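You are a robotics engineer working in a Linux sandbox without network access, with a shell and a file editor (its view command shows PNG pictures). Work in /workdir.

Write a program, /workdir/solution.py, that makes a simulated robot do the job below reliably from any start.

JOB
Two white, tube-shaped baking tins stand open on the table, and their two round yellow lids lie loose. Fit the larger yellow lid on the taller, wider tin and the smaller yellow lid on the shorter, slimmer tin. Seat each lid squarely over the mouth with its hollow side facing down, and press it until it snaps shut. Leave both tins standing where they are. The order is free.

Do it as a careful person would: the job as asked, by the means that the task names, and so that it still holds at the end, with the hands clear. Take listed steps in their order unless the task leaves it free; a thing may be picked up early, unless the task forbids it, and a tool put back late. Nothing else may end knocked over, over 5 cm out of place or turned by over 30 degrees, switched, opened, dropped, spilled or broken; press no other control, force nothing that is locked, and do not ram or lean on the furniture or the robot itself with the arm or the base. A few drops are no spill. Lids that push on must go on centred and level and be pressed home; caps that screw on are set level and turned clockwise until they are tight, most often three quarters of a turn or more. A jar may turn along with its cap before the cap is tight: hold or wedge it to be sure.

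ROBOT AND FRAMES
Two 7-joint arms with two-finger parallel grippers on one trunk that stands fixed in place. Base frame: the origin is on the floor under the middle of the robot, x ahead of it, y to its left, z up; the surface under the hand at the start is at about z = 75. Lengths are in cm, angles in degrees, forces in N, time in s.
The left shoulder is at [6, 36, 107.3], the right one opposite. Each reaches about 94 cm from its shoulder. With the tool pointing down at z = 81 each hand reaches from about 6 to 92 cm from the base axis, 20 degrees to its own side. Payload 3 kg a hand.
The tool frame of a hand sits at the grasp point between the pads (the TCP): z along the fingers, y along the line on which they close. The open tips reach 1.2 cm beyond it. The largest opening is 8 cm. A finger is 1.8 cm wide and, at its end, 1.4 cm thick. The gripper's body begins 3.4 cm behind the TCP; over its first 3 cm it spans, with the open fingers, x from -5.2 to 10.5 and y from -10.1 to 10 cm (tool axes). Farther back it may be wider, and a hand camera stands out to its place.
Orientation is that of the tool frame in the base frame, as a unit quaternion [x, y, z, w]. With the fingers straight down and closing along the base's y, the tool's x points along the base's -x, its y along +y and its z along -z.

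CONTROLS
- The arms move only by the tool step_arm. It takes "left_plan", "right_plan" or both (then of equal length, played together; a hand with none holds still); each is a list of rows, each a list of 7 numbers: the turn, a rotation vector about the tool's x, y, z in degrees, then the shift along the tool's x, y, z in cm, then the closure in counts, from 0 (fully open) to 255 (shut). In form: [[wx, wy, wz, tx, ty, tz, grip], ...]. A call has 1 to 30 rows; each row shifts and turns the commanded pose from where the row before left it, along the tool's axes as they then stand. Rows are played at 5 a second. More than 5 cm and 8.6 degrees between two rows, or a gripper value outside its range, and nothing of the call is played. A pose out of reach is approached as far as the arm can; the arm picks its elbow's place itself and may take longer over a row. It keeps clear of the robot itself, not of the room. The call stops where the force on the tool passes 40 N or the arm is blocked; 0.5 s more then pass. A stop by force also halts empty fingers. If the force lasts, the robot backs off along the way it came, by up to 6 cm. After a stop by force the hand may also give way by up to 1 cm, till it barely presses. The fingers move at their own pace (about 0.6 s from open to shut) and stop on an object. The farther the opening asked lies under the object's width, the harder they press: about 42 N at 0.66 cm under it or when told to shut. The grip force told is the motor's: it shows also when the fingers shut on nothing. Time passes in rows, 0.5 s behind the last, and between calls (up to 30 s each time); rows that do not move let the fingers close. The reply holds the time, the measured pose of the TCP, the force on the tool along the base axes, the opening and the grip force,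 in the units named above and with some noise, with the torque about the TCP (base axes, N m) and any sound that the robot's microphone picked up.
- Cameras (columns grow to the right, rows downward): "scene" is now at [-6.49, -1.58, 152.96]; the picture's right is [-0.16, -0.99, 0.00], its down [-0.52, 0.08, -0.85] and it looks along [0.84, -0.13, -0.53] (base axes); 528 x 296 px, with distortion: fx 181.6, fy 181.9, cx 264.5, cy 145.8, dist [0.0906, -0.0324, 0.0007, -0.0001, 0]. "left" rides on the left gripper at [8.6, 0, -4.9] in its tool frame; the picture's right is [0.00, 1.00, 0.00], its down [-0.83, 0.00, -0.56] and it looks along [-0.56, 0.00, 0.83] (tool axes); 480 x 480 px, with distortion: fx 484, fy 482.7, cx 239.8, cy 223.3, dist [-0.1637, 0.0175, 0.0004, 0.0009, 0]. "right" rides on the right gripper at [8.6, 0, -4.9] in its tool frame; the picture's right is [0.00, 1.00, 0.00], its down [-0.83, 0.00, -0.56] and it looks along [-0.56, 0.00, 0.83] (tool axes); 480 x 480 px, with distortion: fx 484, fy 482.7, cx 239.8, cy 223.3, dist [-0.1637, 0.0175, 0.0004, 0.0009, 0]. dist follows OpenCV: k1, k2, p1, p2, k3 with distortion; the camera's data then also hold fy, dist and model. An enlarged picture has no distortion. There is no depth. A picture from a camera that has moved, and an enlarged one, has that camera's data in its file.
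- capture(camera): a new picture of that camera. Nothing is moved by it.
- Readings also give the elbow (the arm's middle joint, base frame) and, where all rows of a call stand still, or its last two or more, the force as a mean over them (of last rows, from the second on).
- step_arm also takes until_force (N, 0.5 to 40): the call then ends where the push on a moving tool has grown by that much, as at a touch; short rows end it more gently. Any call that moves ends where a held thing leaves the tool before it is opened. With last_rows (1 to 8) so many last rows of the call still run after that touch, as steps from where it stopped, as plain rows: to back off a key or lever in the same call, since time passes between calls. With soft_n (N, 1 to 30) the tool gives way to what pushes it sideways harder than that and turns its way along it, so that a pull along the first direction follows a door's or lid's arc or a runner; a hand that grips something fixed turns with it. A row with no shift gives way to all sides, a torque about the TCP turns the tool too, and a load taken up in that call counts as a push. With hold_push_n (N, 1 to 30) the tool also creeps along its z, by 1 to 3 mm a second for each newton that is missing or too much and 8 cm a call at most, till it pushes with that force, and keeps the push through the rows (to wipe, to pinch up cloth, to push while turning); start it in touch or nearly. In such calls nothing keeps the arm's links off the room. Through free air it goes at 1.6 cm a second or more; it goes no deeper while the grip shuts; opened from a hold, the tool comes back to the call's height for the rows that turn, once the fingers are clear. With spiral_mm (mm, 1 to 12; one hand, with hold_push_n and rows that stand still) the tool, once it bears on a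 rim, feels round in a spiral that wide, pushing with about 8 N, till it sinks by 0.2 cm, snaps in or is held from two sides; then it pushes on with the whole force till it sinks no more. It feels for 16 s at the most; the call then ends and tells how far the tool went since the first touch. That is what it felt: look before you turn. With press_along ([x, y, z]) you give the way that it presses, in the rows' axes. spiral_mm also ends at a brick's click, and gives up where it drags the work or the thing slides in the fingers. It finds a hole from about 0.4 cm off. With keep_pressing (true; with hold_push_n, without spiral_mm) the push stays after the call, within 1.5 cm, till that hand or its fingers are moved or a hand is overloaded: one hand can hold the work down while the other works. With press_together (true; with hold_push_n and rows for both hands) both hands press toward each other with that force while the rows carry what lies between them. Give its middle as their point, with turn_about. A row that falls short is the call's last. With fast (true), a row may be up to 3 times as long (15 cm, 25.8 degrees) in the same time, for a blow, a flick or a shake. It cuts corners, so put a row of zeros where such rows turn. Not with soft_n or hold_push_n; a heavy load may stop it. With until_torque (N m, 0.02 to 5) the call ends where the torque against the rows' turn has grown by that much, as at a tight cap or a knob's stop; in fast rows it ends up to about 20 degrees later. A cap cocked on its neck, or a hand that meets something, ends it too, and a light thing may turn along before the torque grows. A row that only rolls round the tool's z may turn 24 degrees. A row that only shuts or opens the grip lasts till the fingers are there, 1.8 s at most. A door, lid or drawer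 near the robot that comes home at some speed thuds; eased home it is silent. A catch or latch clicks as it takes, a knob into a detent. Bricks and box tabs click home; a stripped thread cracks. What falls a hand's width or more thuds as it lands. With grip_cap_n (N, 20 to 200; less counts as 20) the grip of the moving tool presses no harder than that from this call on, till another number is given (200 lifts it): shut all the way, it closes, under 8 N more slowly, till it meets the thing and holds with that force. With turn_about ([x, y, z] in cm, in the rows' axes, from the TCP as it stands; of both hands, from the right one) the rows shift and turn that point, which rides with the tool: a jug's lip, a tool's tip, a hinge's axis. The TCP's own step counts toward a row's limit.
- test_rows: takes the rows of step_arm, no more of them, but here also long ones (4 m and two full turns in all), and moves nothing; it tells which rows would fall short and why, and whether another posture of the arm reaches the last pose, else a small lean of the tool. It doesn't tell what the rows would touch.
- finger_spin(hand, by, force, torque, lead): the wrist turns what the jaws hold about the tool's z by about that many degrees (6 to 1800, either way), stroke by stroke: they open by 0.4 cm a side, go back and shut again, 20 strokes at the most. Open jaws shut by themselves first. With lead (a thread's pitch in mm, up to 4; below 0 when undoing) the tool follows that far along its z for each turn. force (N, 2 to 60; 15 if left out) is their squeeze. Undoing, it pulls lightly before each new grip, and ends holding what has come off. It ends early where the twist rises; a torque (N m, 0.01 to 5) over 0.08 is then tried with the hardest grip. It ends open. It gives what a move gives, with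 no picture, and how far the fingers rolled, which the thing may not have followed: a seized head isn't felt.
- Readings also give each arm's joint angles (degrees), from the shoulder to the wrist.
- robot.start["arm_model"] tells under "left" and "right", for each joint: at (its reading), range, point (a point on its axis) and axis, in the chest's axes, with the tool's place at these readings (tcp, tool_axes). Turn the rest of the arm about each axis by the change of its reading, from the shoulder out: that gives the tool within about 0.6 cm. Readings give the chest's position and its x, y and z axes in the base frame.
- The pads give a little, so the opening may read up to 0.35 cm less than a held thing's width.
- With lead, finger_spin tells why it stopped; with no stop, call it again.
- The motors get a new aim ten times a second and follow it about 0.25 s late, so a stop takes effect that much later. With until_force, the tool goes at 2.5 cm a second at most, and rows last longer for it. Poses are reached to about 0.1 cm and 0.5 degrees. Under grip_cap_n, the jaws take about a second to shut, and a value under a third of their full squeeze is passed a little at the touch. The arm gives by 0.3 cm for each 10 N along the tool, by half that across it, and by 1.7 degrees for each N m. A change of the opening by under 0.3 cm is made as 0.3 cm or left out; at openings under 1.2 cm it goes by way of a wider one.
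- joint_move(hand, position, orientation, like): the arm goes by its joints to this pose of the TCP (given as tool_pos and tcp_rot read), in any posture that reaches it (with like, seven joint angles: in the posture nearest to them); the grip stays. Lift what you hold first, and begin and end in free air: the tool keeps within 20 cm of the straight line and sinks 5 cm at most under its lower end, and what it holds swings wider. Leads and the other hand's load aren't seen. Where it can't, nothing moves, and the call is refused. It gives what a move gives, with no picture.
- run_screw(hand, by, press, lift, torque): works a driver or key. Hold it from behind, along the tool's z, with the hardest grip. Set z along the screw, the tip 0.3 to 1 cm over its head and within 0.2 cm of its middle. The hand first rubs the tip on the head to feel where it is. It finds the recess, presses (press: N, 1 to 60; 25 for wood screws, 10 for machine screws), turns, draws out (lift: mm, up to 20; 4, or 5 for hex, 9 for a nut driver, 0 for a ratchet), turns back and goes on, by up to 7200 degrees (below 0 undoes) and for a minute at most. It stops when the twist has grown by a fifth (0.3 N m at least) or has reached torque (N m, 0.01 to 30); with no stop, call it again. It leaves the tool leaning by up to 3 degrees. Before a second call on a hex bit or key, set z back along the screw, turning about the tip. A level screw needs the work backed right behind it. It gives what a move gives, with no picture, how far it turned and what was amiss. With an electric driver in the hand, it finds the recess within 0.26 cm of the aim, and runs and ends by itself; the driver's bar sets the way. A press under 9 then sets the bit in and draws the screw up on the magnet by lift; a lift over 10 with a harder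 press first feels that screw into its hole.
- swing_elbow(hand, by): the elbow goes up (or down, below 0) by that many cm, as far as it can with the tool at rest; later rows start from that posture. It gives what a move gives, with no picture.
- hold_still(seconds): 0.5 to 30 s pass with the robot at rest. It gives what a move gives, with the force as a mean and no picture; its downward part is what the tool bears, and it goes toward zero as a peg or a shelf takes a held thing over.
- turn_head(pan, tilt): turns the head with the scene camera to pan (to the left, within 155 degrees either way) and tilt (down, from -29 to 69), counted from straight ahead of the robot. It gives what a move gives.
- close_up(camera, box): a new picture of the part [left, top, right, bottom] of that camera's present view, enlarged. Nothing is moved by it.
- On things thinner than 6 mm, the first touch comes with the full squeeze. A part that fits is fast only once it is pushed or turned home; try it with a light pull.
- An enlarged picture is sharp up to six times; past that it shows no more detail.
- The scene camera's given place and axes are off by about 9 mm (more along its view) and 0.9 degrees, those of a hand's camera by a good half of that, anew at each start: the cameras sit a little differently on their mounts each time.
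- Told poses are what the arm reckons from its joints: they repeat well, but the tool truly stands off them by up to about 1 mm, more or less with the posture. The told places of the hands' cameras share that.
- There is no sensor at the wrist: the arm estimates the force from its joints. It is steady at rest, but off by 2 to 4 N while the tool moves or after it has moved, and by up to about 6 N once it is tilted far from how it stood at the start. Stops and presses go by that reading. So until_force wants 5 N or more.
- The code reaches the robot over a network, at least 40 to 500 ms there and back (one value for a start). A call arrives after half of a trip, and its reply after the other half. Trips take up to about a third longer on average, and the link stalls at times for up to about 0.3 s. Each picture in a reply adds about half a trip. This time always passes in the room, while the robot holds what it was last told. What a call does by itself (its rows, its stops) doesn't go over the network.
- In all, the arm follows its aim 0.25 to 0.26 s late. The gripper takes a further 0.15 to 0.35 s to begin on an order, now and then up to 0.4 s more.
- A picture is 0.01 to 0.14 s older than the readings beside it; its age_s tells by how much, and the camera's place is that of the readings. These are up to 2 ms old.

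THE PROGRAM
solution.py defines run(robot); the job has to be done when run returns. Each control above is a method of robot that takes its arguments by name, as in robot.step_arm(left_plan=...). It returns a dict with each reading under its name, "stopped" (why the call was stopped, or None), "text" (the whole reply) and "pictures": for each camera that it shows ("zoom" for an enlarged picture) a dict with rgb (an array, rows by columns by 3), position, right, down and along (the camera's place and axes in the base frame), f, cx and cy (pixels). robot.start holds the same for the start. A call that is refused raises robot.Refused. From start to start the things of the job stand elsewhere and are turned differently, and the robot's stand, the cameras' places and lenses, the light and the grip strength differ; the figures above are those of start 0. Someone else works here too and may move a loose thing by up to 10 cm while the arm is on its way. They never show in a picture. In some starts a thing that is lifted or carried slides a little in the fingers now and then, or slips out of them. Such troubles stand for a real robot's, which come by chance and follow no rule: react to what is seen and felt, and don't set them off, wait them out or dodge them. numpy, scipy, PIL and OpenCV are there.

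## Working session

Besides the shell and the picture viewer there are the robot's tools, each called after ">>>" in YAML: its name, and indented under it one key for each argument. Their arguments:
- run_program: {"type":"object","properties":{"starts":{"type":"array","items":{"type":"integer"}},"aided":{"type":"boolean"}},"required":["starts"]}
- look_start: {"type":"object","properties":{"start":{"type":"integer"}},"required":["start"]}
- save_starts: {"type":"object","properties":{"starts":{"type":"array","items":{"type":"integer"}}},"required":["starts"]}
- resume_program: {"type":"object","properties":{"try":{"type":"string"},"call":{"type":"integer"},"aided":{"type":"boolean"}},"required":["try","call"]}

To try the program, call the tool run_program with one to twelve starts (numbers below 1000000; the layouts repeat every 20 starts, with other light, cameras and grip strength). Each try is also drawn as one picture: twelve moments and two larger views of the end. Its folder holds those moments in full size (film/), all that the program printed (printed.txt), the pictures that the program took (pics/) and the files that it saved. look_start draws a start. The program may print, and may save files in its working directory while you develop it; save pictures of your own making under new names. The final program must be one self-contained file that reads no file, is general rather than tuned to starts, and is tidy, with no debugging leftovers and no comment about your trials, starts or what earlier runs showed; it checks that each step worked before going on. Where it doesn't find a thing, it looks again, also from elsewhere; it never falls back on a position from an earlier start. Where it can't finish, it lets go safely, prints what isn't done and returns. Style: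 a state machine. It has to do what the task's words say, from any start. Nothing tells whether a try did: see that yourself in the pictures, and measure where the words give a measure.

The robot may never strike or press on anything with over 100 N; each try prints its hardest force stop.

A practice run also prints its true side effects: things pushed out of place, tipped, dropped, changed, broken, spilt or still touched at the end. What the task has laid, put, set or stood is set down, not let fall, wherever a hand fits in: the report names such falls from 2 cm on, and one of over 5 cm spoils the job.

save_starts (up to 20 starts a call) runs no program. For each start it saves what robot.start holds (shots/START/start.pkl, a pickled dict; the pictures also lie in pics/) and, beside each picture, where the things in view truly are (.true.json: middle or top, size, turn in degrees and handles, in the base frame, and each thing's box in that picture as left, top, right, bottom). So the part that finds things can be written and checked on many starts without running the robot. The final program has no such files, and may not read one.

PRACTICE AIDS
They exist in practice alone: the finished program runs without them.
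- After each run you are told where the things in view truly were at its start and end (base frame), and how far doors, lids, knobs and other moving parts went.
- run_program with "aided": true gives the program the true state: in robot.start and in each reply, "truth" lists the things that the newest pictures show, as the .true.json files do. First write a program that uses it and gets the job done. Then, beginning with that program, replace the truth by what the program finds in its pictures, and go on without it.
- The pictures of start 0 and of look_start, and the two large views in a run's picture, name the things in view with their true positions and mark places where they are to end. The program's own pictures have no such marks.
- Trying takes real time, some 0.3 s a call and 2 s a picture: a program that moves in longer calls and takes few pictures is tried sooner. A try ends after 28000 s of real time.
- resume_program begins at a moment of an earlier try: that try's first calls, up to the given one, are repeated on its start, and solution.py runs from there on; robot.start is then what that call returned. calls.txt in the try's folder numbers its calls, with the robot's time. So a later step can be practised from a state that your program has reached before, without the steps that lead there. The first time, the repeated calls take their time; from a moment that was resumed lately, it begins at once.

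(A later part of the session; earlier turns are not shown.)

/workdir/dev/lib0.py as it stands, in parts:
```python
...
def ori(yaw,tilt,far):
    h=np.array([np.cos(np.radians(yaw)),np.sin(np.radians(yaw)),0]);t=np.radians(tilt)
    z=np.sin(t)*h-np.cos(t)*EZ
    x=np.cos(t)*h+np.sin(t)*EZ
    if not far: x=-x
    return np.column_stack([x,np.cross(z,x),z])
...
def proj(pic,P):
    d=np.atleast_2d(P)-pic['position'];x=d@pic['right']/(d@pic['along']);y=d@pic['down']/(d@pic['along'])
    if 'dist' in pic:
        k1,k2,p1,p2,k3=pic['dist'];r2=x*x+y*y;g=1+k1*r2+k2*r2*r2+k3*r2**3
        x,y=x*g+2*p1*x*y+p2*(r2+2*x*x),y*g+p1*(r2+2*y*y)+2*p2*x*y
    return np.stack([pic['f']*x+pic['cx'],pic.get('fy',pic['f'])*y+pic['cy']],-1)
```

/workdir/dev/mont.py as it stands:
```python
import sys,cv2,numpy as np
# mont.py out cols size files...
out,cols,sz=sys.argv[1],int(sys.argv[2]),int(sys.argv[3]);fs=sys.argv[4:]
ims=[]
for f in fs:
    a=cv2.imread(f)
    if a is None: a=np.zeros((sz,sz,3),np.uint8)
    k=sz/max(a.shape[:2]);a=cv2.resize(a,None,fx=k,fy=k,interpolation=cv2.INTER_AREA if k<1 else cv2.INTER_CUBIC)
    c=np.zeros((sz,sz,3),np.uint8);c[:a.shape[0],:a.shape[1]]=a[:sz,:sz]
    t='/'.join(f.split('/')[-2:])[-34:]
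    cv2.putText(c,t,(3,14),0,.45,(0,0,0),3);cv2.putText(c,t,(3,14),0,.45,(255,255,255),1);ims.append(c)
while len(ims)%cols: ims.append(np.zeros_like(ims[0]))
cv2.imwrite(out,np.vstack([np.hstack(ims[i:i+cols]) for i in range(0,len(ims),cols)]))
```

>>> run_program:
  starts: [3,4,5,6,9,16,25,24,29,26,43,44]
  aided: true

```text
start 3: the program ran to its end; ended at 47 s after 33 calls; force stops 0; side effects: none; picture: runs/010_start3/film.png
truly, at the start (base frame, cm): cocoa tin middle [80.3, -5.7, 81.3], turned -34.0 degrees; empty baking powder tin middle [72.9, -43.1, 80.0], turned 49.0 degrees; lid middle [65.0, 16.0, 75.9], turned -90.0 degrees; lid middle [63.0, -12.0, 75.9], turned -90.0 degrees
truly, at the end (base frame, cm): cocoa tin middle [80.3, -5.7, 81.3], turned -34.0 degrees; empty baking powder tin middle [72.9, -43.1, 80.0], turned 49.0 degrees; lid middle [63.0, -12.0, 75.9], turned -96.0 degrees; lid middle [65.0, 16.0, 75.9], turned -90.0 degrees; teaspoon middle [85.0, 15.0, 75.7], turned -15.0 degrees; checked tea towel middle [97.9, -30.7, 75.2], its own corners [[92.0, -49.5, 75.1], [91.9, -49.4, 75.3], [117.4, -33.5, 75.3], [117.5, -33.6, 75.1]], 51% lying open
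0 0 1.2 [ 0.1  0.  -0.6] (0, -90.0) 6.76 40.4 
0 6 10.0 [ 0.1 -0.  -0.6] (0, -96.0) 6.73 39.7

start 4: the program ran to its end; ended at 84 s after 67 calls; force stops 2, the hardest at 100 N; side effects: none; picture: runs/010_start4/film.png
truly, at the start (base frame, cm): cocoa tin middle [66.8, 7.4, 81.3], turned 175.0 degrees; empty baking powder tin middle [48.5, -32.8, 80.0], turned -32.0 degrees; lid middle [43.0, 3.0, 75.9], turned -90.0 degrees; lid middle [45.0, 31.0, 75.9], turned -90.0 degrees; lid middle [67.0, 42.0, 85.3], turned -80.0 degrees; teaspoon middle [65.0, 30.0, 75.7], turned -15.0 degrees; choc spread jar middle [67.0, 42.0, 80.5], turned -80.0 degrees; mug middle [83.9, 16.3, 79.8], turned -20.0 degrees; checked tea towel middle [77.9, -15.7, 75.2], its own corners [[72.0, -34.5, 75.1], [71.9, -34.4, 75.3], [97.4, -18.5, 75.3], [97.5, -18.6, 75.1]], 51% lying open
truly, at the end (base frame, cm): cocoa tin middle [66.8, 7.4, 81.3], turned 175.0 degrees; empty baking powder tin middle [48.5, -32.8, 80.0], turned -32.0 degrees; lid middle [44.0, 3.0, 75.9], turned -100.0 degrees; lid middle [45.0, 31.0, 75.9], turned -90.0 degrees; lid middle [67.0, 42.0, 85.3], turned -80.0 degrees; teaspoon middle [65.0, 30.0, 75.7], turned -15.0 degrees; choc spread jar middle [67.0, 42.0, 80.5], turned -80.0 degrees; mug middle [83.9, 16.3, 79.8], turned -20.0 degrees; checked tea towel middle [77.9, -15.7, 75.2], its own corners [[72.0, -34.5, 75.1], [71.9, -34.4, 75.3], [97.4, -18.5, 75.3], [97.5, -18.6, 75.1]], 51% lying open
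0 0 1.1 [ 0.   0.  -0.5] (0, -90.0) 6.76 34.9 
0 18 25.9 [  0.1   3.6 -16.8] (0, -93.0) 0.0 27.2 stopped in row 3 (right hand): the held thing left the tool;
1 0 0.9 [ 0.   0.  -0.5] (0, -93.0) 6.76 35.1 
1 4 5.6 [  0.1  -0.1 -13.6] (0, -106.0) 5.76 0.2 stopped in row 3 (right hand): the held thing left the tool;
2 0 1.5 [ 0.   0.1 -1.9] (0, -106.0) 6.27 35.2 
2 18 26.8 [  0.5   1.4 -14.2] (47, -95.0) 5.26 0.1 stopped in row 6 (right hand): the held thing left the tool;

start 5: the program ran to its end; ended at 63 s after 50 calls; force stops 0; side effects: none; picture: runs/010_start5/film.png
truly, at the start (base frame, cm): cocoa tin middle [88.0, 11.2, 81.3], turned -149.0 degrees; empty baking powder tin middle [63.4, -22.9, 80.0], turned 39.0 degrees; lid middle [65.0, 26.0, 75.9], turned -90.0 degrees; lid middle [87.0, 37.0, 85.3], turned -80.0 degrees; choc spread jar middle [87.0, 37.0, 80.5], turned -80.0 degrees; teaspoon middle [85.0, 25.0, 75.7], turned -15.0 degrees; lid middle [63.0, -2.0, 75.9], turned -90.0 degrees
truly, at the end (base frame, cm): cocoa tin middle [88.0, 11.2, 81.3], turned -149.0 degrees; empty baking powder tin middle [63.4, -22.9, 80.0], turned 39.0 degrees; lid middle [62.8, 5.1, 75.9], turned -96.0 degrees; lid middle [65.0, 26.0, 75.9], turned -90.0 degrees; lid middle [87.0, 37.0, 85.3], turned -80.0 degrees; choc spread jar middle [87.0, 37.0, 80.5], turned -80.0 degrees; teaspoon middle [85.0, 25.0, 75.7], turned -15.0 degrees; mug middle [103.9, 11.3, 79.8], turned -20.0 degrees
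0 0 1.3 [ 0.   0.  -0.5] (0, -90.0) 6.79 34.1 
0 6 9.4 [  0.    2.  -18.5] (0, -90.0) 5.66 0.1 stopped in row 6 (right hand): the held thing left the tool;
1 0 1.1 [ 0.   0.  -0.5] (0, -90.0) 6.79 34.1 
1 4 6.5 [  0.3  -0.1 -14.5] (0, -105.0) 5.77 0.1 stopped in row 3 (right hand): the held thing left the tool;
2 0 1.2 [-0.   0.  -0.6] (0, -105.0) 6.79 0.5 
2 13 20.6 [ -0.5  -0.1 -18.4] (0, -96.0) 0.0 0.1 stopped in row 3 (right hand): the held thing left the tool;

start 6: the program ran to its end; ended at 110 s after 70 calls; force stops 0; side effects: none; picture: runs/010_start6/film.png
truly, at the start (base frame, cm): cocoa tin middle [86.7, 5.7, 81.3], turned 149.0 degrees; empty baking powder tin middle [66.6, -21.2, 80.0], turned 109.0 degrees; lid middle [65.0, 21.0, 75.9], turned -90.0 degrees; lid middle [63.0, -7.0, 75.9], turned -90.0 degrees; lid middle [87.0, 32.0, 85.3], turned -80.0 degrees
truly, at the end (base frame, cm): cocoa tin middle [86.7, 5.7, 81.3], turned 149.0 degrees; empty baking powder tin middle [66.6, -21.2, 80.0], turned 109.0 degrees; lid middle [63.2, -1.8, 75.9], turned -79.0 degrees; lid middle [65.0, 21.0, 75.9], turned -90.0 degrees; teaspoon middle [85.0, 20.0, 75.7], turned -15.0 degrees; lid middle [87.0, 32.0, 85.3], turned -80.0 degrees; mug middle [103.9, 6.3, 79.8], turned -20.0 degrees; choc spread jar middle [87.0, 32.0, 80.5], turned -80.0 degrees
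0 0 1.6 [-0.  -0.  -0.5] (0, -90.0) 6.75 44.1 
0 13 23.4 [ -0.1   0.1 -17.2] (5, -90.0) 5.6 0.2 stopped in row 3 (right hand): the held thing left the tool;
1 0 1.6 [ 0.1  0.1 -0.5] (0, -90.0) 6.82 0.6 
1 8 15.4 [  0.2  -2.3 -14.6] (0, -74.0) 3.86 0.1 stopped in row 6 (right hand): the held thing left the tool;
2 0 1.6 [ 0.  -0.  -0.5] (0, -74.0) 6.71 44.0 
2 10 18.9 [ 0.   0.  -0.5] (0, -79.0) 6.67 41.9

start 9: the program ran to its end; ended at 74 s after 55 calls; force stops 0; side effects: none; picture: runs/010_start9/film.png
truly, at the start (base frame, cm): cocoa tin middle [82.9, 1.6, 81.3], turned -25.0 degrees; empty baking powder tin middle [56.5, -30.5, 80.0], turned -105.0 degrees; lid middle [65.0, 21.0, 75.9], turned -90.0 degrees; lid middle [63.0, -7.0, 75.9], turned -90.0 degrees; lid middle [87.0, 32.0, 85.3], turned -80.0 degrees; teaspoon middle [85.0, 20.0, 75.7], turned -15.0 degrees; choc spread jar middle [87.0, 32.0, 80.5], turned -80.0 degrees
truly, at the end (base frame, cm): cocoa tin middle [82.9, 1.6, 81.3], turned -25.0 degrees; empty baking powder tin middle [56.5, -30.5, 80.0], turned -105.0 degrees; lid middle [59.5, -15.9, 75.9], turned 33.0 degrees; lid middle [65.0, 21.0, 75.9], turned -90.0 degrees; lid middle [87.0, 32.0, 85.3], turned -80.0 degrees; teaspoon middle [85.0, 20.0, 75.7], turned -15.0 degrees; choc spread jar middle [87.0, 32.0, 80.5], turned -80.0 degrees; checked tea towel middle [97.9, -25.7, 75.2], its own corners [[92.0, -44.5, 75.1], [91.9, -44.4, 75.3], [117.4, -28.5, 75.3], [117.4, -28.6, 75.1]], 51% lying open
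0 0 1.1 [ 0.1 -0.  -0.5] (0, -90.0) 6.82 0.4 
0 6 9.6 [ 0.   0.  -0.6] (0, -86.0) 6.73 33.9 
0 10 16.0 [ -1.2   0.  -18.6] (0, -73.0) 0.63 0.1 stopped in row 6 (right hand): the held thing left the tool;
1 0 1.1 [ 0.1  0.1 -0.6] (0, -73.0) 6.73 34.9 
1 2 3.6 [ 0.3  1.3 -8.5] (0, -78.0) 5.72 0.1 stopped in row 4 (right hand): the held thing left the tool;
2 0 1.1 [-0.   0.  -0.5] (0, -78.0) 6.68 34.3 
2 16 26.6 [ -2.5  -8.3 -14.5] (180, 33.0) 0.02 0.1 stopped in row 5 (right hand): the held thing left the tool;

start 16: the program ran to its end; ended at 49 s after 33 calls; force stops 0; side effects: none; picture: runs/010_start16/film.png
truly, at the start (base frame, cm): cocoa tin middle [78.8, 8.8, 81.3], turned -32.0 degrees; empty baking powder tin middle [73.7, -30.7, 80.0], turned 39.0 degrees; lid middle [70.0, 21.0, 75.9], turned -90.0 degrees; lid middle [68.0, -7.0, 75.9], turned -90.0 degrees; lid middle [92.0, 32.0, 85.3], turned -80.0 degrees
truly, at the end (base frame, cm): cocoa tin middle [78.8, 8.8, 81.3], turned -32.0 degrees; empty baking powder tin middle [73.7, -30.7, 80.0], turned 39.0 degrees; lid middle [68.0, -6.9, 75.9], turned -79.0 degrees; lid middle [70.0, 21.0, 75.9], turned -90.0 degrees; teaspoon middle [90.0, 20.0, 75.7], turned -15.0 degrees; lid middle [92.0, 32.0, 85.3], turned -80.0 degrees; checked tea towel middle [102.9, -25.7, 75.2], its own corners [[97.0, -44.5, 75.1], [96.9, -44.4, 75.3], [122.4, -28.5, 75.3], [122.4, -28.6, 75.1]], 51% lying open
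0 0 1.1 [ 0.   0.1 -0.6] (0, -90.0) 6.76 39.1 
0 10 15.6 [-0.  0. -1.] (0, -79.0) 6.66 33.4

start 25: the program ran to its end; ended at 44 s after 33 calls; force stops 0; side effects: none; picture: runs/010_start25/film.png
truly, at the start (base frame, cm): cocoa tin middle [88.0, 11.2, 81.3], turned -149.0 degrees; empty baking powder tin middle [63.4, -22.9, 80.0], turned 39.0 degrees; lid middle [65.0, 26.0, 75.9], turned -90.0 degrees; lid middle [63.0, -2.0, 75.9], turned -90.0 degrees
truly, at the end (base frame, cm): cocoa tin middle [88.0, 11.2, 81.3], turned -149.0 degrees; empty baking powder tin middle [63.4, -22.9, 80.0], turned 39.0 degrees; lid middle [63.1, -2.0, 75.9], turned -90.0 degrees; lid middle [65.0, 26.0, 75.9], turned -90.0 degrees; teaspoon middle [85.0, 25.0, 75.7], turned -15.0 degrees
0 0 0.9 [ 0.   0.1 -0.6] (0, -90.0) 6.75 37.7

start 24: the program ran to its end; ended at 97 s after 68 calls; force stops 0; side effects: none; picture: runs/010_start24/film.png
truly, at the start (base frame, cm): cocoa tin middle [66.8, 7.4, 81.3], turned 175.0 degrees; empty baking powder tin middle [48.5, -32.8, 80.0], turned -32.0 degrees; lid middle [45.0, 31.0, 75.9], turned -90.0 degrees; lid middle [67.0, 42.0, 85.3], turned -80.0 degrees; lid middle [43.0, 3.0, 75.9], turned -90.0 degrees; teaspoon middle [65.0, 30.0, 75.7], turned -15.0 degrees; choc spread jar middle [67.0, 42.0, 80.5], turned -80.0 degrees; mug middle [83.9, 16.3, 79.8], turned -20.0 degrees; salt drum lid middle [91.4, 30.5, 92.8], turned -65.0 degrees; checked tea towel middle [77.9, -15.7, 75.2], its own corners [[72.0, -34.5, 75.1], [71.9, -34.4, 75.3], [97.4, -18.5, 75.3], [97.5, -18.6, 75.1]], 51% lying open
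truly, at the end (base frame, cm): cocoa tin middle [66.8, 7.4, 81.3], turned 175.0 degrees; empty baking powder tin middle [48.5, -32.8, 80.0], turned -32.0 degrees; lid middle [43.1, -5.2, 75.9], turned -101.0 degrees; lid middle [45.0, 31.0, 75.9], turned -90.0 degrees; lid middle [67.0, 42.0, 85.3], turned -80.0 degrees; teaspoon middle [65.0, 30.0, 75.7], turned -15.0 degrees; choc spread jar middle [67.0, 42.0, 80.5], turned -80.0 degrees; mug middle [83.9, 16.3, 79.8], turned -20.0 degrees; checked tea towel middle [77.9, -15.7, 75.2], its own corners [[72.0, -34.5, 75.1], [71.9, -34.4, 75.3], [97.4, -18.5, 75.3], [97.5, -18.6, 75.1]], 51% lying open; salt drum lid middle [91.4, 30.5, 92.8], turned -65.0 degrees
0 0 1.3 [ 0.1  0.1 -0.4] (0, -90.0) 6.75 38.7 
0 3 5.5 [  0.3  -0.2 -14.5] (0, -90.0) 5.19 0.0 stopped in row 4 (right hand): the held thing left the tool;
1 0 1.3 [ 0.   0.1 -0.6] (0, -90.0) 6.75 37.9 
1 6 10.2 [-0.   0.1 -0.6] (0, -95.0) 6.75 36.6 
1 12 20.1 [-0.1  0.1 -0.5] (0, -100.0) 6.67 34.8 
1 19 31.6 [ -0.1  -0.  -13.6] (0, -101.0) 5.38 0.0 stopped in row 3 (right hand): the held thing left the tool;
2 0 1.4 [ 0.   0.1 -0.5] (0, -101.0) 6.67 38.5 
2 19 31.6 [ -0.1  -0.  -13.9] (4, -101.0) 5.66 0.0 stopped in row 3 (right hand): the held thing left the tool;

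start 29: the program ran to its end; ended at 73 s after 44 calls; force stops 0; side effects: none; picture: runs/010_start29/film.png
truly, at the start (base frame, cm): cocoa tin middle [82.9, 1.6, 81.3], turned -25.0 degrees; empty baking powder tin middle [56.5, -30.5, 80.0], turned -104.0 degrees; lid middle [63.0, -7.0, 75.9], turned -90.0 degrees; lid middle [65.0, 21.0, 75.9], turned -90.0 degrees; lid middle [87.0, 32.0, 85.3], turned -80.0 degrees; teaspoon middle [85.0, 20.0, 75.7], turned -15.0 degrees; choc spread jar middle [87.0, 32.0, 80.5], turned -80.0 degrees
truly, at the end (base frame, cm): cocoa tin middle [82.9, 1.6, 81.3], turned -25.0 degrees; empty baking powder tin middle [56.5, -30.5, 80.0], turned -104.0 degrees; lid middle [63.4, -7.9, 75.9], turned -91.0 degrees; lid middle [65.0, 21.0, 75.9], turned -90.0 degrees; lid middle [87.0, 32.0, 85.3], turned -80.0 degrees; teaspoon middle [85.0, 20.0, 75.7], turned -15.0 degrees; choc spread jar middle [87.0, 32.0, 80.5], turned -80.0 degrees; checked tea towel middle [97.9, -25.7, 75.2], its own corners [[92.0, -44.5, 75.1], [91.9, -44.4, 75.3], [117.4, -28.5, 75.3], [117.5, -28.6, 75.1]], 51% lying open
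0 0 1.7 [-0.1  0.  -0.6] (0, -90.0) 6.77 38.0 
0 3 6.6 [  0.2  -0.8 -14.3] (3, -91.0) 4.56 0.0 stopped in row 4 (right hand): the held thing left the tool;
1 0 2.0 [-0.  -0.  -0.6] (0, -91.0) 6.75 37.5

start 26: the program ran to its end; ended at 43 s after 33 calls; force stops 0; side effects: none; picture: runs/010_start26/film.png
truly, at the start (base frame, cm): cocoa tin middle [86.7, 5.7, 81.3], turned 149.0 degrees; empty baking powder tin middle [66.6, -21.2, 80.0], turned 109.0 degrees; lid middle [65.0, 21.0, 75.9], turned -90.0 degrees; lid middle [63.0, -7.0, 75.9], turned -90.0 degrees; lid middle [87.0, 32.0, 85.3], turned -80.0 degrees; choc spread jar middle [87.0, 32.0, 80.5], turned -80.0 degrees; teaspoon middle [85.0, 20.0, 75.7], turned -15.0 degrees
truly, at the end (base frame, cm): cocoa tin middle [86.7, 5.7, 81.3], turned 149.0 degrees; empty baking powder tin middle [66.6, -21.2, 80.0], turned 109.0 degrees; lid middle [63.0, -7.0, 75.9], turned -86.0 degrees; lid middle [65.0, 21.0, 75.9], turned -90.0 degrees; lid middle [87.0, 32.0, 85.3], turned -80.0 degrees; choc spread jar middle [87.0, 32.0, 80.5], turned -80.0 degrees; teaspoon middle [85.0, 20.0, 75.7], turned -15.0 degrees; checked tea towel middle [97.9, -25.7, 75.2], its own corners [[92.0, -44.5, 75.1], [91.9, -44.4, 75.3], [117.4, -28.5, 75.3], [117.4, -28.6, 75.1]], 51% lying open
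0 0 0.8 [-0.  -0.1 -0.5] (0, -90.0) 6.77 35.8 
0 8 11.6 [-0.   0.  -0.7] (0, -86.0) 6.73 34.9

start 43: the program ran to its end; ended at 93 s after 66 calls; force stops 0; side effects: none; picture: runs/010_start43/film.png
truly, at the start (base frame, cm): cocoa tin middle [80.3, -5.7, 81.3], turned -34.0 degrees; empty baking powder tin middle [72.9, -43.1, 80.0], turned 49.0 degrees; lid middle [65.0, 16.0, 75.9], turned -90.0 degrees; lid middle [87.0, 27.0, 85.3], turned -80.0 degrees; lid middle [63.0, -12.0, 75.9], turned -90.0 degrees; choc spread jar middle [87.0, 27.0, 80.5], turned -80.0 degrees; teaspoon middle [85.0, 15.0, 75.7], turned -15.0 degrees
truly, at the end (base frame, cm): cocoa tin middle [80.3, -5.7, 81.3], turned -34.0 degrees; empty baking powder tin middle [72.9, -43.1, 80.0], turned 49.0 degrees; lid middle [62.6, -15.9, 75.9], turned -79.0 degrees; lid middle [65.0, 16.0, 75.9], turned -90.0 degrees; lid middle [87.0, 27.0, 85.3], turned -80.0 degrees; choc spread jar middle [87.0, 27.0, 80.5], turned -80.0 degrees; teaspoon middle [85.0, 15.0, 75.7], turned -15.0 degrees; checked tea towel middle [97.9, -30.7, 75.2], its own corners [[92.0, -49.5, 75.1], [91.9, -49.4, 75.3], [117.4, -33.5, 75.3], [117.5, -33.6, 75.1]], 51% lying open
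0 0 1.2 [ 0.1  0.  -0.6] (0, -90.0) 6.77 35.0 
0 3 5.4 [ 0.   0.  -0.7] (0, -84.0) 6.71 33.2 
0 14 22.9 [ 0.   0.  -1.5] (0, -82.0) 6.71 0.0 
0 15 23.6 [  0.    0.  -17.7] (0, -73.0) 4.11 0.1 stopped in row 1 (right hand): the held thing left the tool;
1 0 1.2 [ 0.  -0.  -0.5] (0, -73.0) 6.73 34.8 
1 2 3.8 [-0.4 -0.  -8.3] (2, -79.0) 5.73 0.1 stopped in row 4 (right hand): the held thing left the tool;
2 0 1.2 [ 0.  -0.  -0.6] (0, -79.0) 6.65 34.9 
2 10 16.4 [ 0.1  0.  -1.1] (0, -79.0) 6.65 35.1

start 44: the program ran to its end; ended at 48 s after 33 calls; force stops 0; side effects: none; picture: runs/010_start44/film.png
truly, at the start (base frame, cm): cocoa tin middle [66.8, 7.4, 81.3], turned 175.0 degrees; empty baking powder tin middle [48.5, -32.8, 80.0], turned -32.0 degrees; lid middle [67.0, 42.0, 85.3], turned -80.0 degrees; lid middle [45.0, 31.0, 75.9], turned -90.0 degrees; teaspoon middle [65.0, 30.0, 75.7], turned -15.0 degrees; choc spread jar middle [67.0, 42.0, 80.5], turned -80.0 degrees; wooden spoon middle [78.0, -42.5, 75.8], turned 2.0 degrees; checked tea towel middle [77.9, -15.7, 75.2], its own corners [[72.0, -34.5, 75.1], [71.9, -34.4, 75.3], [97.4, -18.5, 75.3], [97.5, -18.6, 75.1]], 51% lying open; salt drum lid middle [91.5, 30.5, 92.8], turned -65.0 degrees; lid middle [43.0, 3.0, 75.9], turned -90.0 degrees; mug middle [83.9, 16.3, 79.8], turned -20.0 degrees; steel mixing bowl middle [87.6, -8.5, 80.2], turned -90.0 degrees; tablespoon middle [91.0, -35.6, 75.4], turned -174.0 degrees; salt drum middle [91.5, 30.5, 84.0], turned -65.0 degrees
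truly, at the end (base frame, cm): cocoa tin middle [66.8, 7.4, 81.3], turned 175.0 degrees; empty baking powder tin middle [48.5, -32.8, 80.0], turned -32.0 degrees; lid middle [43.1, 3.0, 75.9], turned -90.0 degrees; lid middle [67.0, 42.0, 85.3], turned -80.0 degrees; lid middle [45.0, 31.0, 75.9], turned -90.0 degrees; teaspoon middle [65.0, 30.0, 75.7], turned -15.0 degrees; choc spread jar middle [67.0, 42.0, 80.5], turned -80.0 degrees; salt drum lid middle [91.5, 30.5, 92.8], turned -65.0 degrees; mug middle [83.9, 16.3, 79.8], turned -20.0 degrees; salt drum middle [91.5, 30.5, 84.0], turned -65.0 degrees; checked tea towel middle [77.9, -15.7, 75.2], its own corners [[72.0, -34.5, 75.1], [71.9, -34.4, 75.3], [97.4, -18.5, 75.3], [97.5, -18.6, 75.1]], 51% lying open
0 0 1.1 [-0.  -0.  -0.5] (0, -90.0) 6.77 29.2
```

```bash
cd /workdir/runs; cat 010_start4/calls.txt | sed -n 26,50p | cut -c1-200; cat 009_start0/calls.txt | sed -n 38,46p | cut -c1-200; python3 ../dev/mont.py /tmp/m.png 3 528 $(ls 010_start4/film/*.png | sed -n 5,10p)
cd ../dev; cat > kin.py <<'EOF'
import numpy as np
from scipy.spatial.transform import Rotation as Rot
class Kin:
    def __init__(s,start,h):
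        m=start['arm_model'][h];s.at=np.array(m['at']);s.rng=np.array(m['range']);s.P=np.array(m['point']);s.A=np.array(m['axis']);s.A/=np.linalg.norm(s.A,axis=1)[:,None]
        s.tcp=np.array(m['tcp']);s.R=np.array(m['tool_axes']).T;s.c=np.array(start['chest position'])
    def fk(s,q):
        R=np.eye(3);t=np.zeros(3);P=[];A=[]
        for i in range(7):
            P.append(R@s.P[i]+t);A.append(R@s.A[i])
            Ri=Rot.from_rotvec(s.A[i]*np.radians(q[i]-s.at[i])).as_matrix()
            t=t+R@(s.P[i]-Ri@s.P[i]);R=R@Ri
        return R@s.tcp+t+s.c,R@s.R,np.array(P)+s.c,np.array(A)
    def ik(s,p,R,q,n=100):
        q=np.array(q,float)
        for i in range(n):
            pp,RR,P,A=s.fk(q)
            e=np.r_[p-pp,20*Rot.from_matrix(R@RR.T).as_rotvec()]
            if np.linalg.norm(e)<.02: break
            J=np.vstack([np.cross(A,pp-P).T,20*A.T])
            dq=np.degrees(J.T@np.linalg.solve(J@J.T+4*np.eye(6),e))
            dq*=min(1,15/np.abs(dq).max())
            q=np.clip(q+dq,s.rng[:,0],s.rng[:,1])
        return q,np.linalg.norm(e)
EOF
python3 - <<'EOF'
import pickle,numpy as np
from kin import *
from lib0 import *
st=pickle.load(open('../shots/0/start.pkl','rb'))
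K=Kin(st,'left')
print(K.fk([15.6, 38.3, 3.5, 113.3, -4.5, 28.5, 22.4])[:2])
print(K.fk([32.9, 0.5, -12.1, 154.8, -83.8, 8.6, 102.8])[:2])
log=pickle.load(open('../runs/002_start0/log.pkl','rb'))
pic=[l for l in log if l['tag']=='a1'][0]['pic']
for x in (48,49,50,51): print(x,proj(pic,[x,16,75]))
def horiz(yaw,pitch,side):
    R=ori(yaw,90-pitch,False)
    return R@Rot.from_rotvec([0,0,side*np.pi/2]).as_matrix()
for side in (1,-1):
  for p,yaw,pitch in [([47,16,76],0,0),([47,16,76],-30,0),([47,16,76],-60,0),([27,31,76],0,0),([27,31,76],-40,0),([80,-4,90],-28,17),([52,10,90],-30,17)]:
    R=horiz(yaw,pitch,side);best=[]
    for k in range(12):
        q0=K.at+np.random.randn(7)*[20,10,20,10,70,20,70]
        q,e=K.ik(np.array(p),R,np.clip(q0,K.rng[:,0],K.rng[:,1]))
        if e<.05: best.append((np.abs(q-K.at).sum(),np.round(q)))
    best.sort(key=lambda a:a[0])
    print(side,p,yaw,'cam',np.round(R[:,0],1),[list(map(int,b[1])) for b in best[:2]])
EOF
```

```text
26 35.4 s step_arm
27 36.6 s step_arm
28 38.0 s step_arm
29 38.8 s step_arm
30 38.8 s capture
31 40.6 s step_arm
32 41.8 s step_arm
33 43.5 s step_arm
34 43.5 s capture
35 44.4 s step_arm
36 45.3 s step_arm
37 46.7 s step_arm
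38 48.1 s step_arm
39 49.1 s step_arm
40 50.1 s step_arm
41 50.8 s step_arm
42 50.9 s capture
43 52.7 s step_arm
44 53.8 s step_arm
45 54.9 s step_arm
46 54.9 s capture
47 56.4 s step_arm
48 57.4 s step_arm
49 58.9 s step_arm
50 60.3 s step_arm
38 61.6 s step_arm
39 64.3 s step_arm
40 66.3 s step_arm
41 68.4 s step_arm
42 71.4 s step_arm
43 72.9 s step_arm
44 74.2 s step_arm
45 75.2 s step_arm
46 77.3 s step_arm
(array([62.98392087, 16.06340424, 76.48648131]), array([[-9.99998715e-01, -1.66492042e-03,  2.20806385e-04],
       [-1.66499628e-03,  9.99998526e-01, -5.25042976e-04],
       [-2.19961924e-04, -5.25289867e-04, -9.99999923e-01]]))
(array([43.0300994 , 16.03395828, 87.84717863]), array([[-9.04714706e-01, -5.88054896e-04,  4.26017801e-01],
       [-1.08265770e-03,  9.99999042e-01, -9.19044212e-04],
       [-4.26016876e-01, -1.29261254e-03, -9.04714407e-01]]))
48 [[241.0291797  120.75955068]]
49 [[240.9658109  136.73697137]]
50 [[240.90783302 151.51405507]]
51 [[240.85463187 165.20830455]]
1 [47, 16, 76] 0 cam [-0.  1. -0.] [[38, 45, 6, 146, -137, 101, 94], [38, 45, 6, 146, -137, 101, 94]]
1 [47, 16, 76] -30 cam [ 0.5  0.9 -0. ] [[9, 45, 8, 151, 164, 105, 80], [60, 50, -22, 151, -164, 105, 111]]
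1 [47, 16, 76] -60 cam [ 0.9  0.5 -0. ] [[0, 45, 2, 142, 122, 92, 83], [-16, 47, 15, 141, 116, 83, 79]]
1 [27, 31, 76] 0 cam [-0.  1. -0.] [[-19, 79, -1, 169, 137, 150, 52], [-12, 78, 2, 170, 152, 155, 62]]
1 [27, 31, 76] -40 cam [ 0.6  0.8 -0. ] [[-26, 57, -15, 162, 95, 109, 55], [-25, 58, -16, 162, 96, 111, 55]]
1 [80, -4, 90] -28 cam [ 0.5  0.9 -0. ] []
1 [52, 10, 90] -30 cam [ 0.5  0.9 -0. ] []
-1 [47, 16, 76] 0 cam [-0. -1. -0.] [[16, 48, 21, 148, -149, 110, -96], [-31, 74, 39, 149, 164, 116, -136]]
-1 [47, 16, 76] -30 cam [-0.5 -0.9 -0. ] [[9, 45, 8, 151, 164, 105, -100], [9, 45, 8, 151, 164, 105, -100]]
-1 [47, 16, 76] -60 cam [-0.9 -0.5 -0. ] [[1, 45, 1, 142, 122, 93, -97], [4, 45, -1, 142, 123, 95, -96]]
-1 [27, 31, 76] 0 cam [-0. -1. -0.] [[105, 61, -7, 164, -85, 78, -47], [23, 71, 19, 167, -126, 145, -63]]
-1 [27, 31, 76] -40 cam [-0.6 -0.8 -0. ] [[37, -76, -162, 169, 3, 25, -75], [-31, 56, -13, 162, 94, 105, -126]]
-1 [80, -4, 90] -28 cam [-0.5 -0.9 -0. ] []
-1 [52, 10, 90] -30 cam [-0.5 -0.9 -0. ] []
```

View /tmp/m.png

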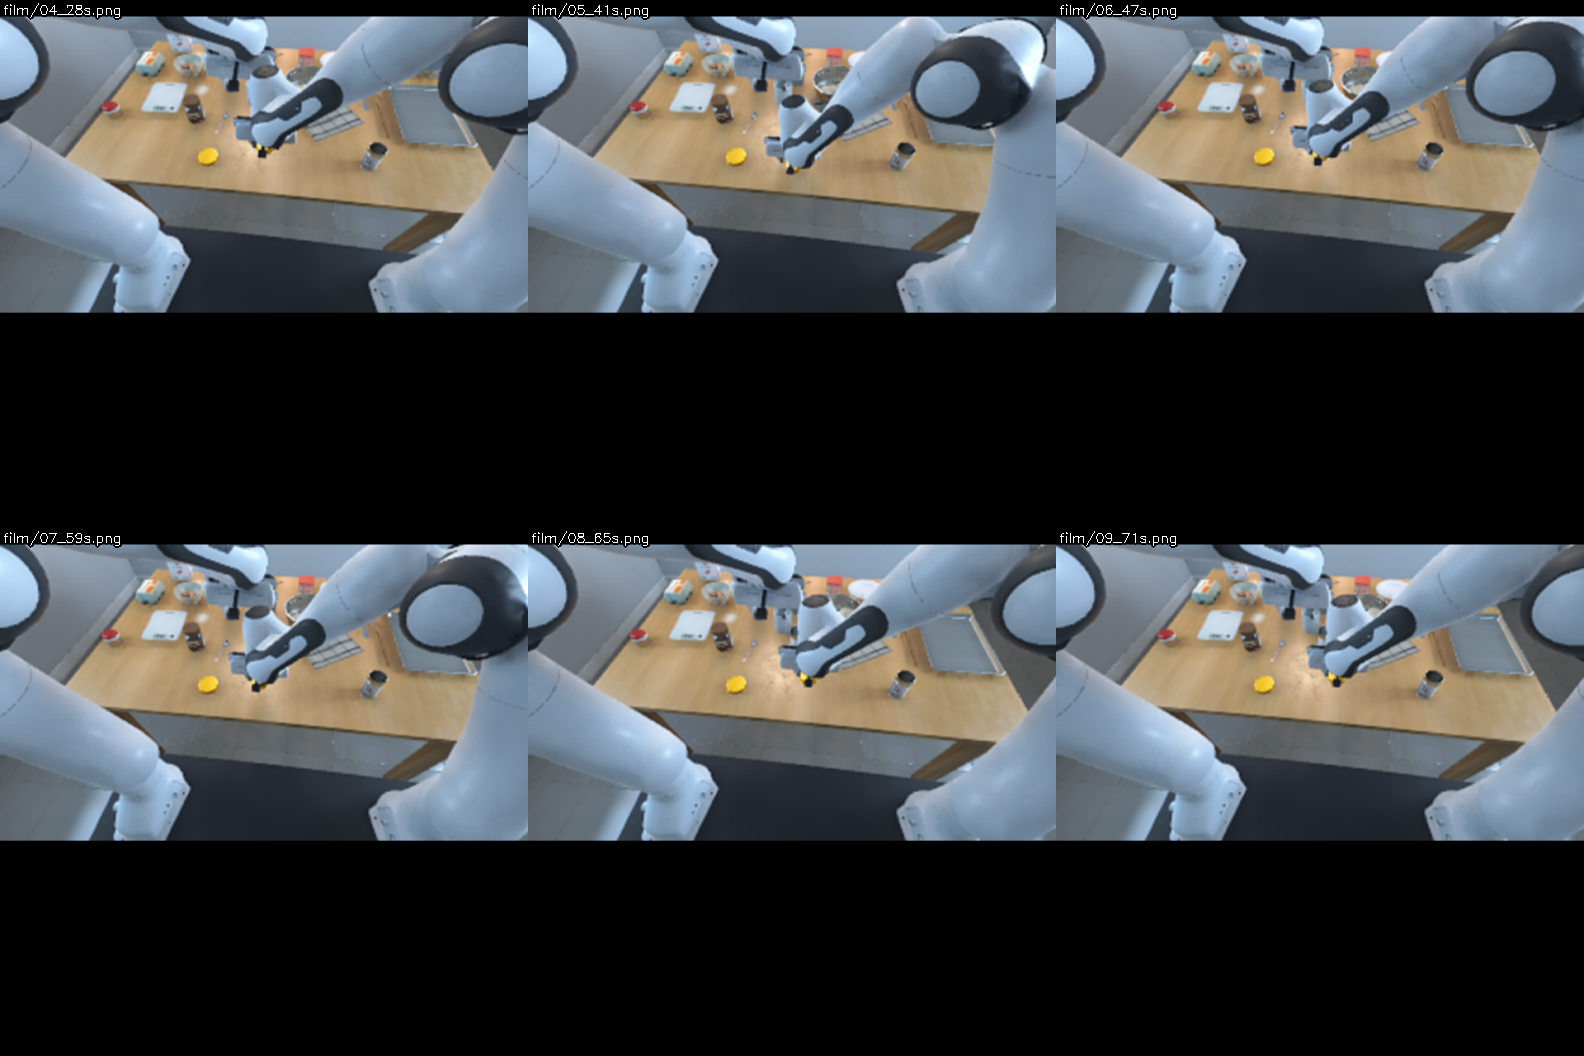

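```bash
cd /workdir; ls; ls dev runs; cat dev/lib0.py; cat dev/kin.py; cat dev/mont.py
```

```text
dev
pics
runs
shots
solution.py
start0
dev:
e1.py
e2.py
e3.py
e4.py
e5.py
e6.py
e7.py
e8.py
e9.py
kin.py
lib0.py
mont.py

runs:
002_start0
003_start0
004_start0
005_start0
005_start19
005_start3
005_start5
005_start6
005_start9
006_start0
006_start5
006_start6
006_start9
007_start0
008_start0
008_start5
008_start6
008_start9
009_start0
009_start12
009_start16
009_start19
009_start20
009_start23
009_start25
009_start3
009_start4
009_start5
009_start6
009_start9
010_start16
010_start24
010_start25
010_start26
010_start29
010_start3
010_start4
010_start43
010_start44
010_start5
010_start6
010_start9
import numpy as np, pickle, cv2, time
from scipy.spatial.transform import Rotation as Rot
EZ=np.array([0,0,1.])
def ori(yaw,tilt,far):
    h=np.array([np.cos(np.radians(yaw)),np.sin(np.radians(yaw)),0]);t=np.radians(tilt)
    z=np.sin(t)*h-np.cos(t)*EZ
    x=np.cos(t)*h+np.sin(t)*EZ
    if not far: x=-x
    return np.column_stack([x,np.cross(z,x),z])
class B:
    def __init__(s,robot):
        s.r=robot;s.last=robot.start;s.grip={'left':0,'right':0};s.n=0;s.log=[];s.cmd={h:s.pose(h) for h in('left','right')}
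    def pose(s,h):
        return np.array(s.last[h+'_tool_pos']),Rot.from_quat(s.last[h+'_tcp_rot']).as_matrix()
    def call(s,name,**k):
        r=getattr(s.r,name)(**k)
        if 'left_tool_pos' in r: s.last=r
        return r
    def show(s,h,tag=''):
        L=s.last
        print(tag,'t',L['time'],h,L[h+'_tool_pos'],L[h+'_tcp_rot'],'F',L[h+'_force'],'T',L[h+'_wrist_torque'],'w',L[h+'_width'],'g',L[h+'_grip_force'],'q',L[h+'_joint angles'],'stop',L['stopped'],[l for l in L['text'].split('\n') if not l.startswith(('left_','right_','chest','head','time','left joints','right joints','stopped'))])
    def rows(s,h,p,R,step=4.,turn=8.,grip=None,start=None):
        p0,R0=s.cmd[h]
        if R is None: R=R0
        if grip is not None: s.grip[h]=grip
        w=Rot.from_matrix(R0.T@R).as_rotvec();d=np.array(p)-p0
        n=int(max(1,np.ceil(np.linalg.norm(d)/step),np.ceil(np.degrees(np.linalg.norm(w))/turn)))
        out=[];Rk=R0
        for i in range(n):
            out.append([*map(float,np.degrees(w/n)),*map(float,Rk.T@d/n),s.grip[h]])
            Rk=Rk@Rot.from_rotvec(w/n).as_matrix()
        return out
    def play(s,h,rows,**k):
        for i in range(0,len(rows),30):
            r=s.call('step_arm',**{h+'_plan':rows[i:i+30]},**k)
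            if r['stopped']:
                s.cmd[h]=s.pose(h);break
            p,R=s.cmd[h]
            for row in rows[i:i+30]:
                p=p+R@np.array(row[3:6]);R=R@Rot.from_rotvec(row[:3],degrees=True).as_matrix()
            s.cmd[h]=(p,R)
        return r
    def go(s,h,p,R=None,step=4.,turn=8.,grip=None,**k):
        return s.play(h,s.rows(h,p,R,step,turn,grip),**k)
    def roll(s,h,deg):
        n=int(np.ceil(abs(deg)/20))
        return s.play(h,[[0,0,deg/n,0,0,0,s.grip[h]]]*n)
    def setgrip(s,h,g,**k):
        s.grip[h]=g
        return s.play(h,[[0,0,0,0,0,0,g]],**k)
    def snap(s,cam,tag,box=None):
        r=s.call('capture',camera=cam) if box is None else s.call('close_up',camera=cam,box=box)
        pic=r['pictures'][cam if box is None else 'zoom']
        cv2.imwrite(f'{tag}.png',pic['rgb'][:,:,::-1])
        s.log.append(dict(tag=tag,cam=cam,pic=pic,state={k:v for k,v in s.last.items() if k not in('pictures',)},truth=r.get('truth')))
        return r
    def dump(s): pickle.dump(s.log,open('log.pkl','wb'))
def things(r):
    T=r['truth'];out={}
    if isinstance(T,dict):
        L=[]
        for v in T.values():
            if isinstance(v,list): L+=v
            elif isinstance(v,dict): L+=v.get('things',[])
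        T=L
    for t in T:
        if 'size' not in t: continue
        if t['name']=='cocoa tin': out['T']=t
        if 'powder tin' in t['name']: out['t']=t
        if t['name']=='lid' and max(t['size'])>8.3: out['L']=t
        if t['name']=='lid' and 6.6<max(t['size'])<7.1: out['l']=t
    return out

def tr(b,key,tag,cam='scene',box=None,h=None):
    r=b.snap(cam,tag,box);T=things(r)
    for k in key:
        L=T.get(k)
        print('   ',tag,k,L and (L['centre'],L['tilt'],L['foot_top_z'],L['yaw']),'' if not (h and L) else np.round(b.pose(h)[1].T@(L['centre']-b.pose(h)[0]),2))
    return T
def proj(pic,P):
    d=np.atleast_2d(P)-pic['position'];x=d@pic['right']/(d@pic['along']);y=d@pic['down']/(d@pic['along'])
    if 'dist' in pic:
        k1,k2,p1,p2,k3=pic['dist'];r2=x*x+y*y;g=1+k1*r2+k2*r2*r2+k3*r2**3
        x,y=x*g+2*p1*x*y+p2*(r2+2*x*x),y*g+p1*(r2+2*y*y)+2*p2*x*y
    return np.stack([pic['f']*x+pic['cx'],pic.get('fy',pic['f'])*y+pic['cy']],-1)
import numpy as np
from scipy.spatial.transform import Rotation as Rot
class Kin:
    def __init__(s,start,h):
        m=start['arm_model'][h];s.at=np.array(m['at']);s.rng=np.array(m['range']);s.P=np.array(m['point']);s.A=np.array(m['axis']);s.A/=np.linalg.norm(s.A,axis=1)[:,None]
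        s.tcp=np.array(m['tcp']);s.R=np.array(m['tool_axes']).T;s.c=np.array(start['chest position'])
    def fk(s,q):
        R=np.eye(3);t=np.zeros(3);P=[];A=[]
        for i in range(7):
            P.append(R@s.P[i]+t);A.append(R@s.A[i])
            Ri=Rot.from_rotvec(s.A[i]*np.radians(q[i]-s.at[i])).as_matrix()
            t=t+R@(s.P[i]-Ri@s.P[i]);R=R@Ri
        return R@s.tcp+t+s.c,R@s.R,np.array(P)+s.c,np.array(A)
    def ik(s,p,R,q,n=100):
        q=np.array(q,float)
        for i in range(n):
            pp,RR,P,A=s.fk(q)
            e=np.r_[p-pp,20*Rot.from_matrix(R@RR.T).as_rotvec()]
            if np.linalg.norm(e)<.02: break
            J=np.vstack([np.cross(A,pp-P).T,20*A.T])
            dq=np.degrees(J.T@np.linalg.solve(J@J.T+4*np.eye(6),e))
            dq*=min(1,15/np.abs(dq).max())
            q=np.clip(q+dq,s.rng[:,0],s.rng[:,1])
        return q,np.linalg.norm(e)
import sys,cv2,numpy as np
# mont.py out cols size files...
out,cols,sz=sys.argv[1],int(sys.argv[2]),int(sys.argv[3]);fs=sys.argv[4:]
ims=[]
for f in fs:
    a=cv2.imread(f)
    if a is None: a=np.zeros((sz,sz,3),np.uint8)
    k=sz/max(a.shape[:2]);a=cv2.resize(a,None,fx=k,fy=k,interpolation=cv2.INTER_AREA if k<1 else cv2.INTER_CUBIC)
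    c=np.zeros((sz,sz,3),np.uint8);c[:a.shape[0],:a.shape[1]]=a[:sz,:sz]
    t='/'.join(f.split('/')[-2:])[-34:]
    cv2.putText(c,t,(3,14),0,.45,(0,0,0),3);cv2.putText(c,t,(3,14),0,.45,(255,255,255),1);ims.append(c)
while len(ims)%cols: ims.append(np.zeros_like(ims[0]))
cv2.imwrite(out,np.vstack([np.hstack(ims[i:i+cols]) for i in range(0,len(ims),cols)]))
```

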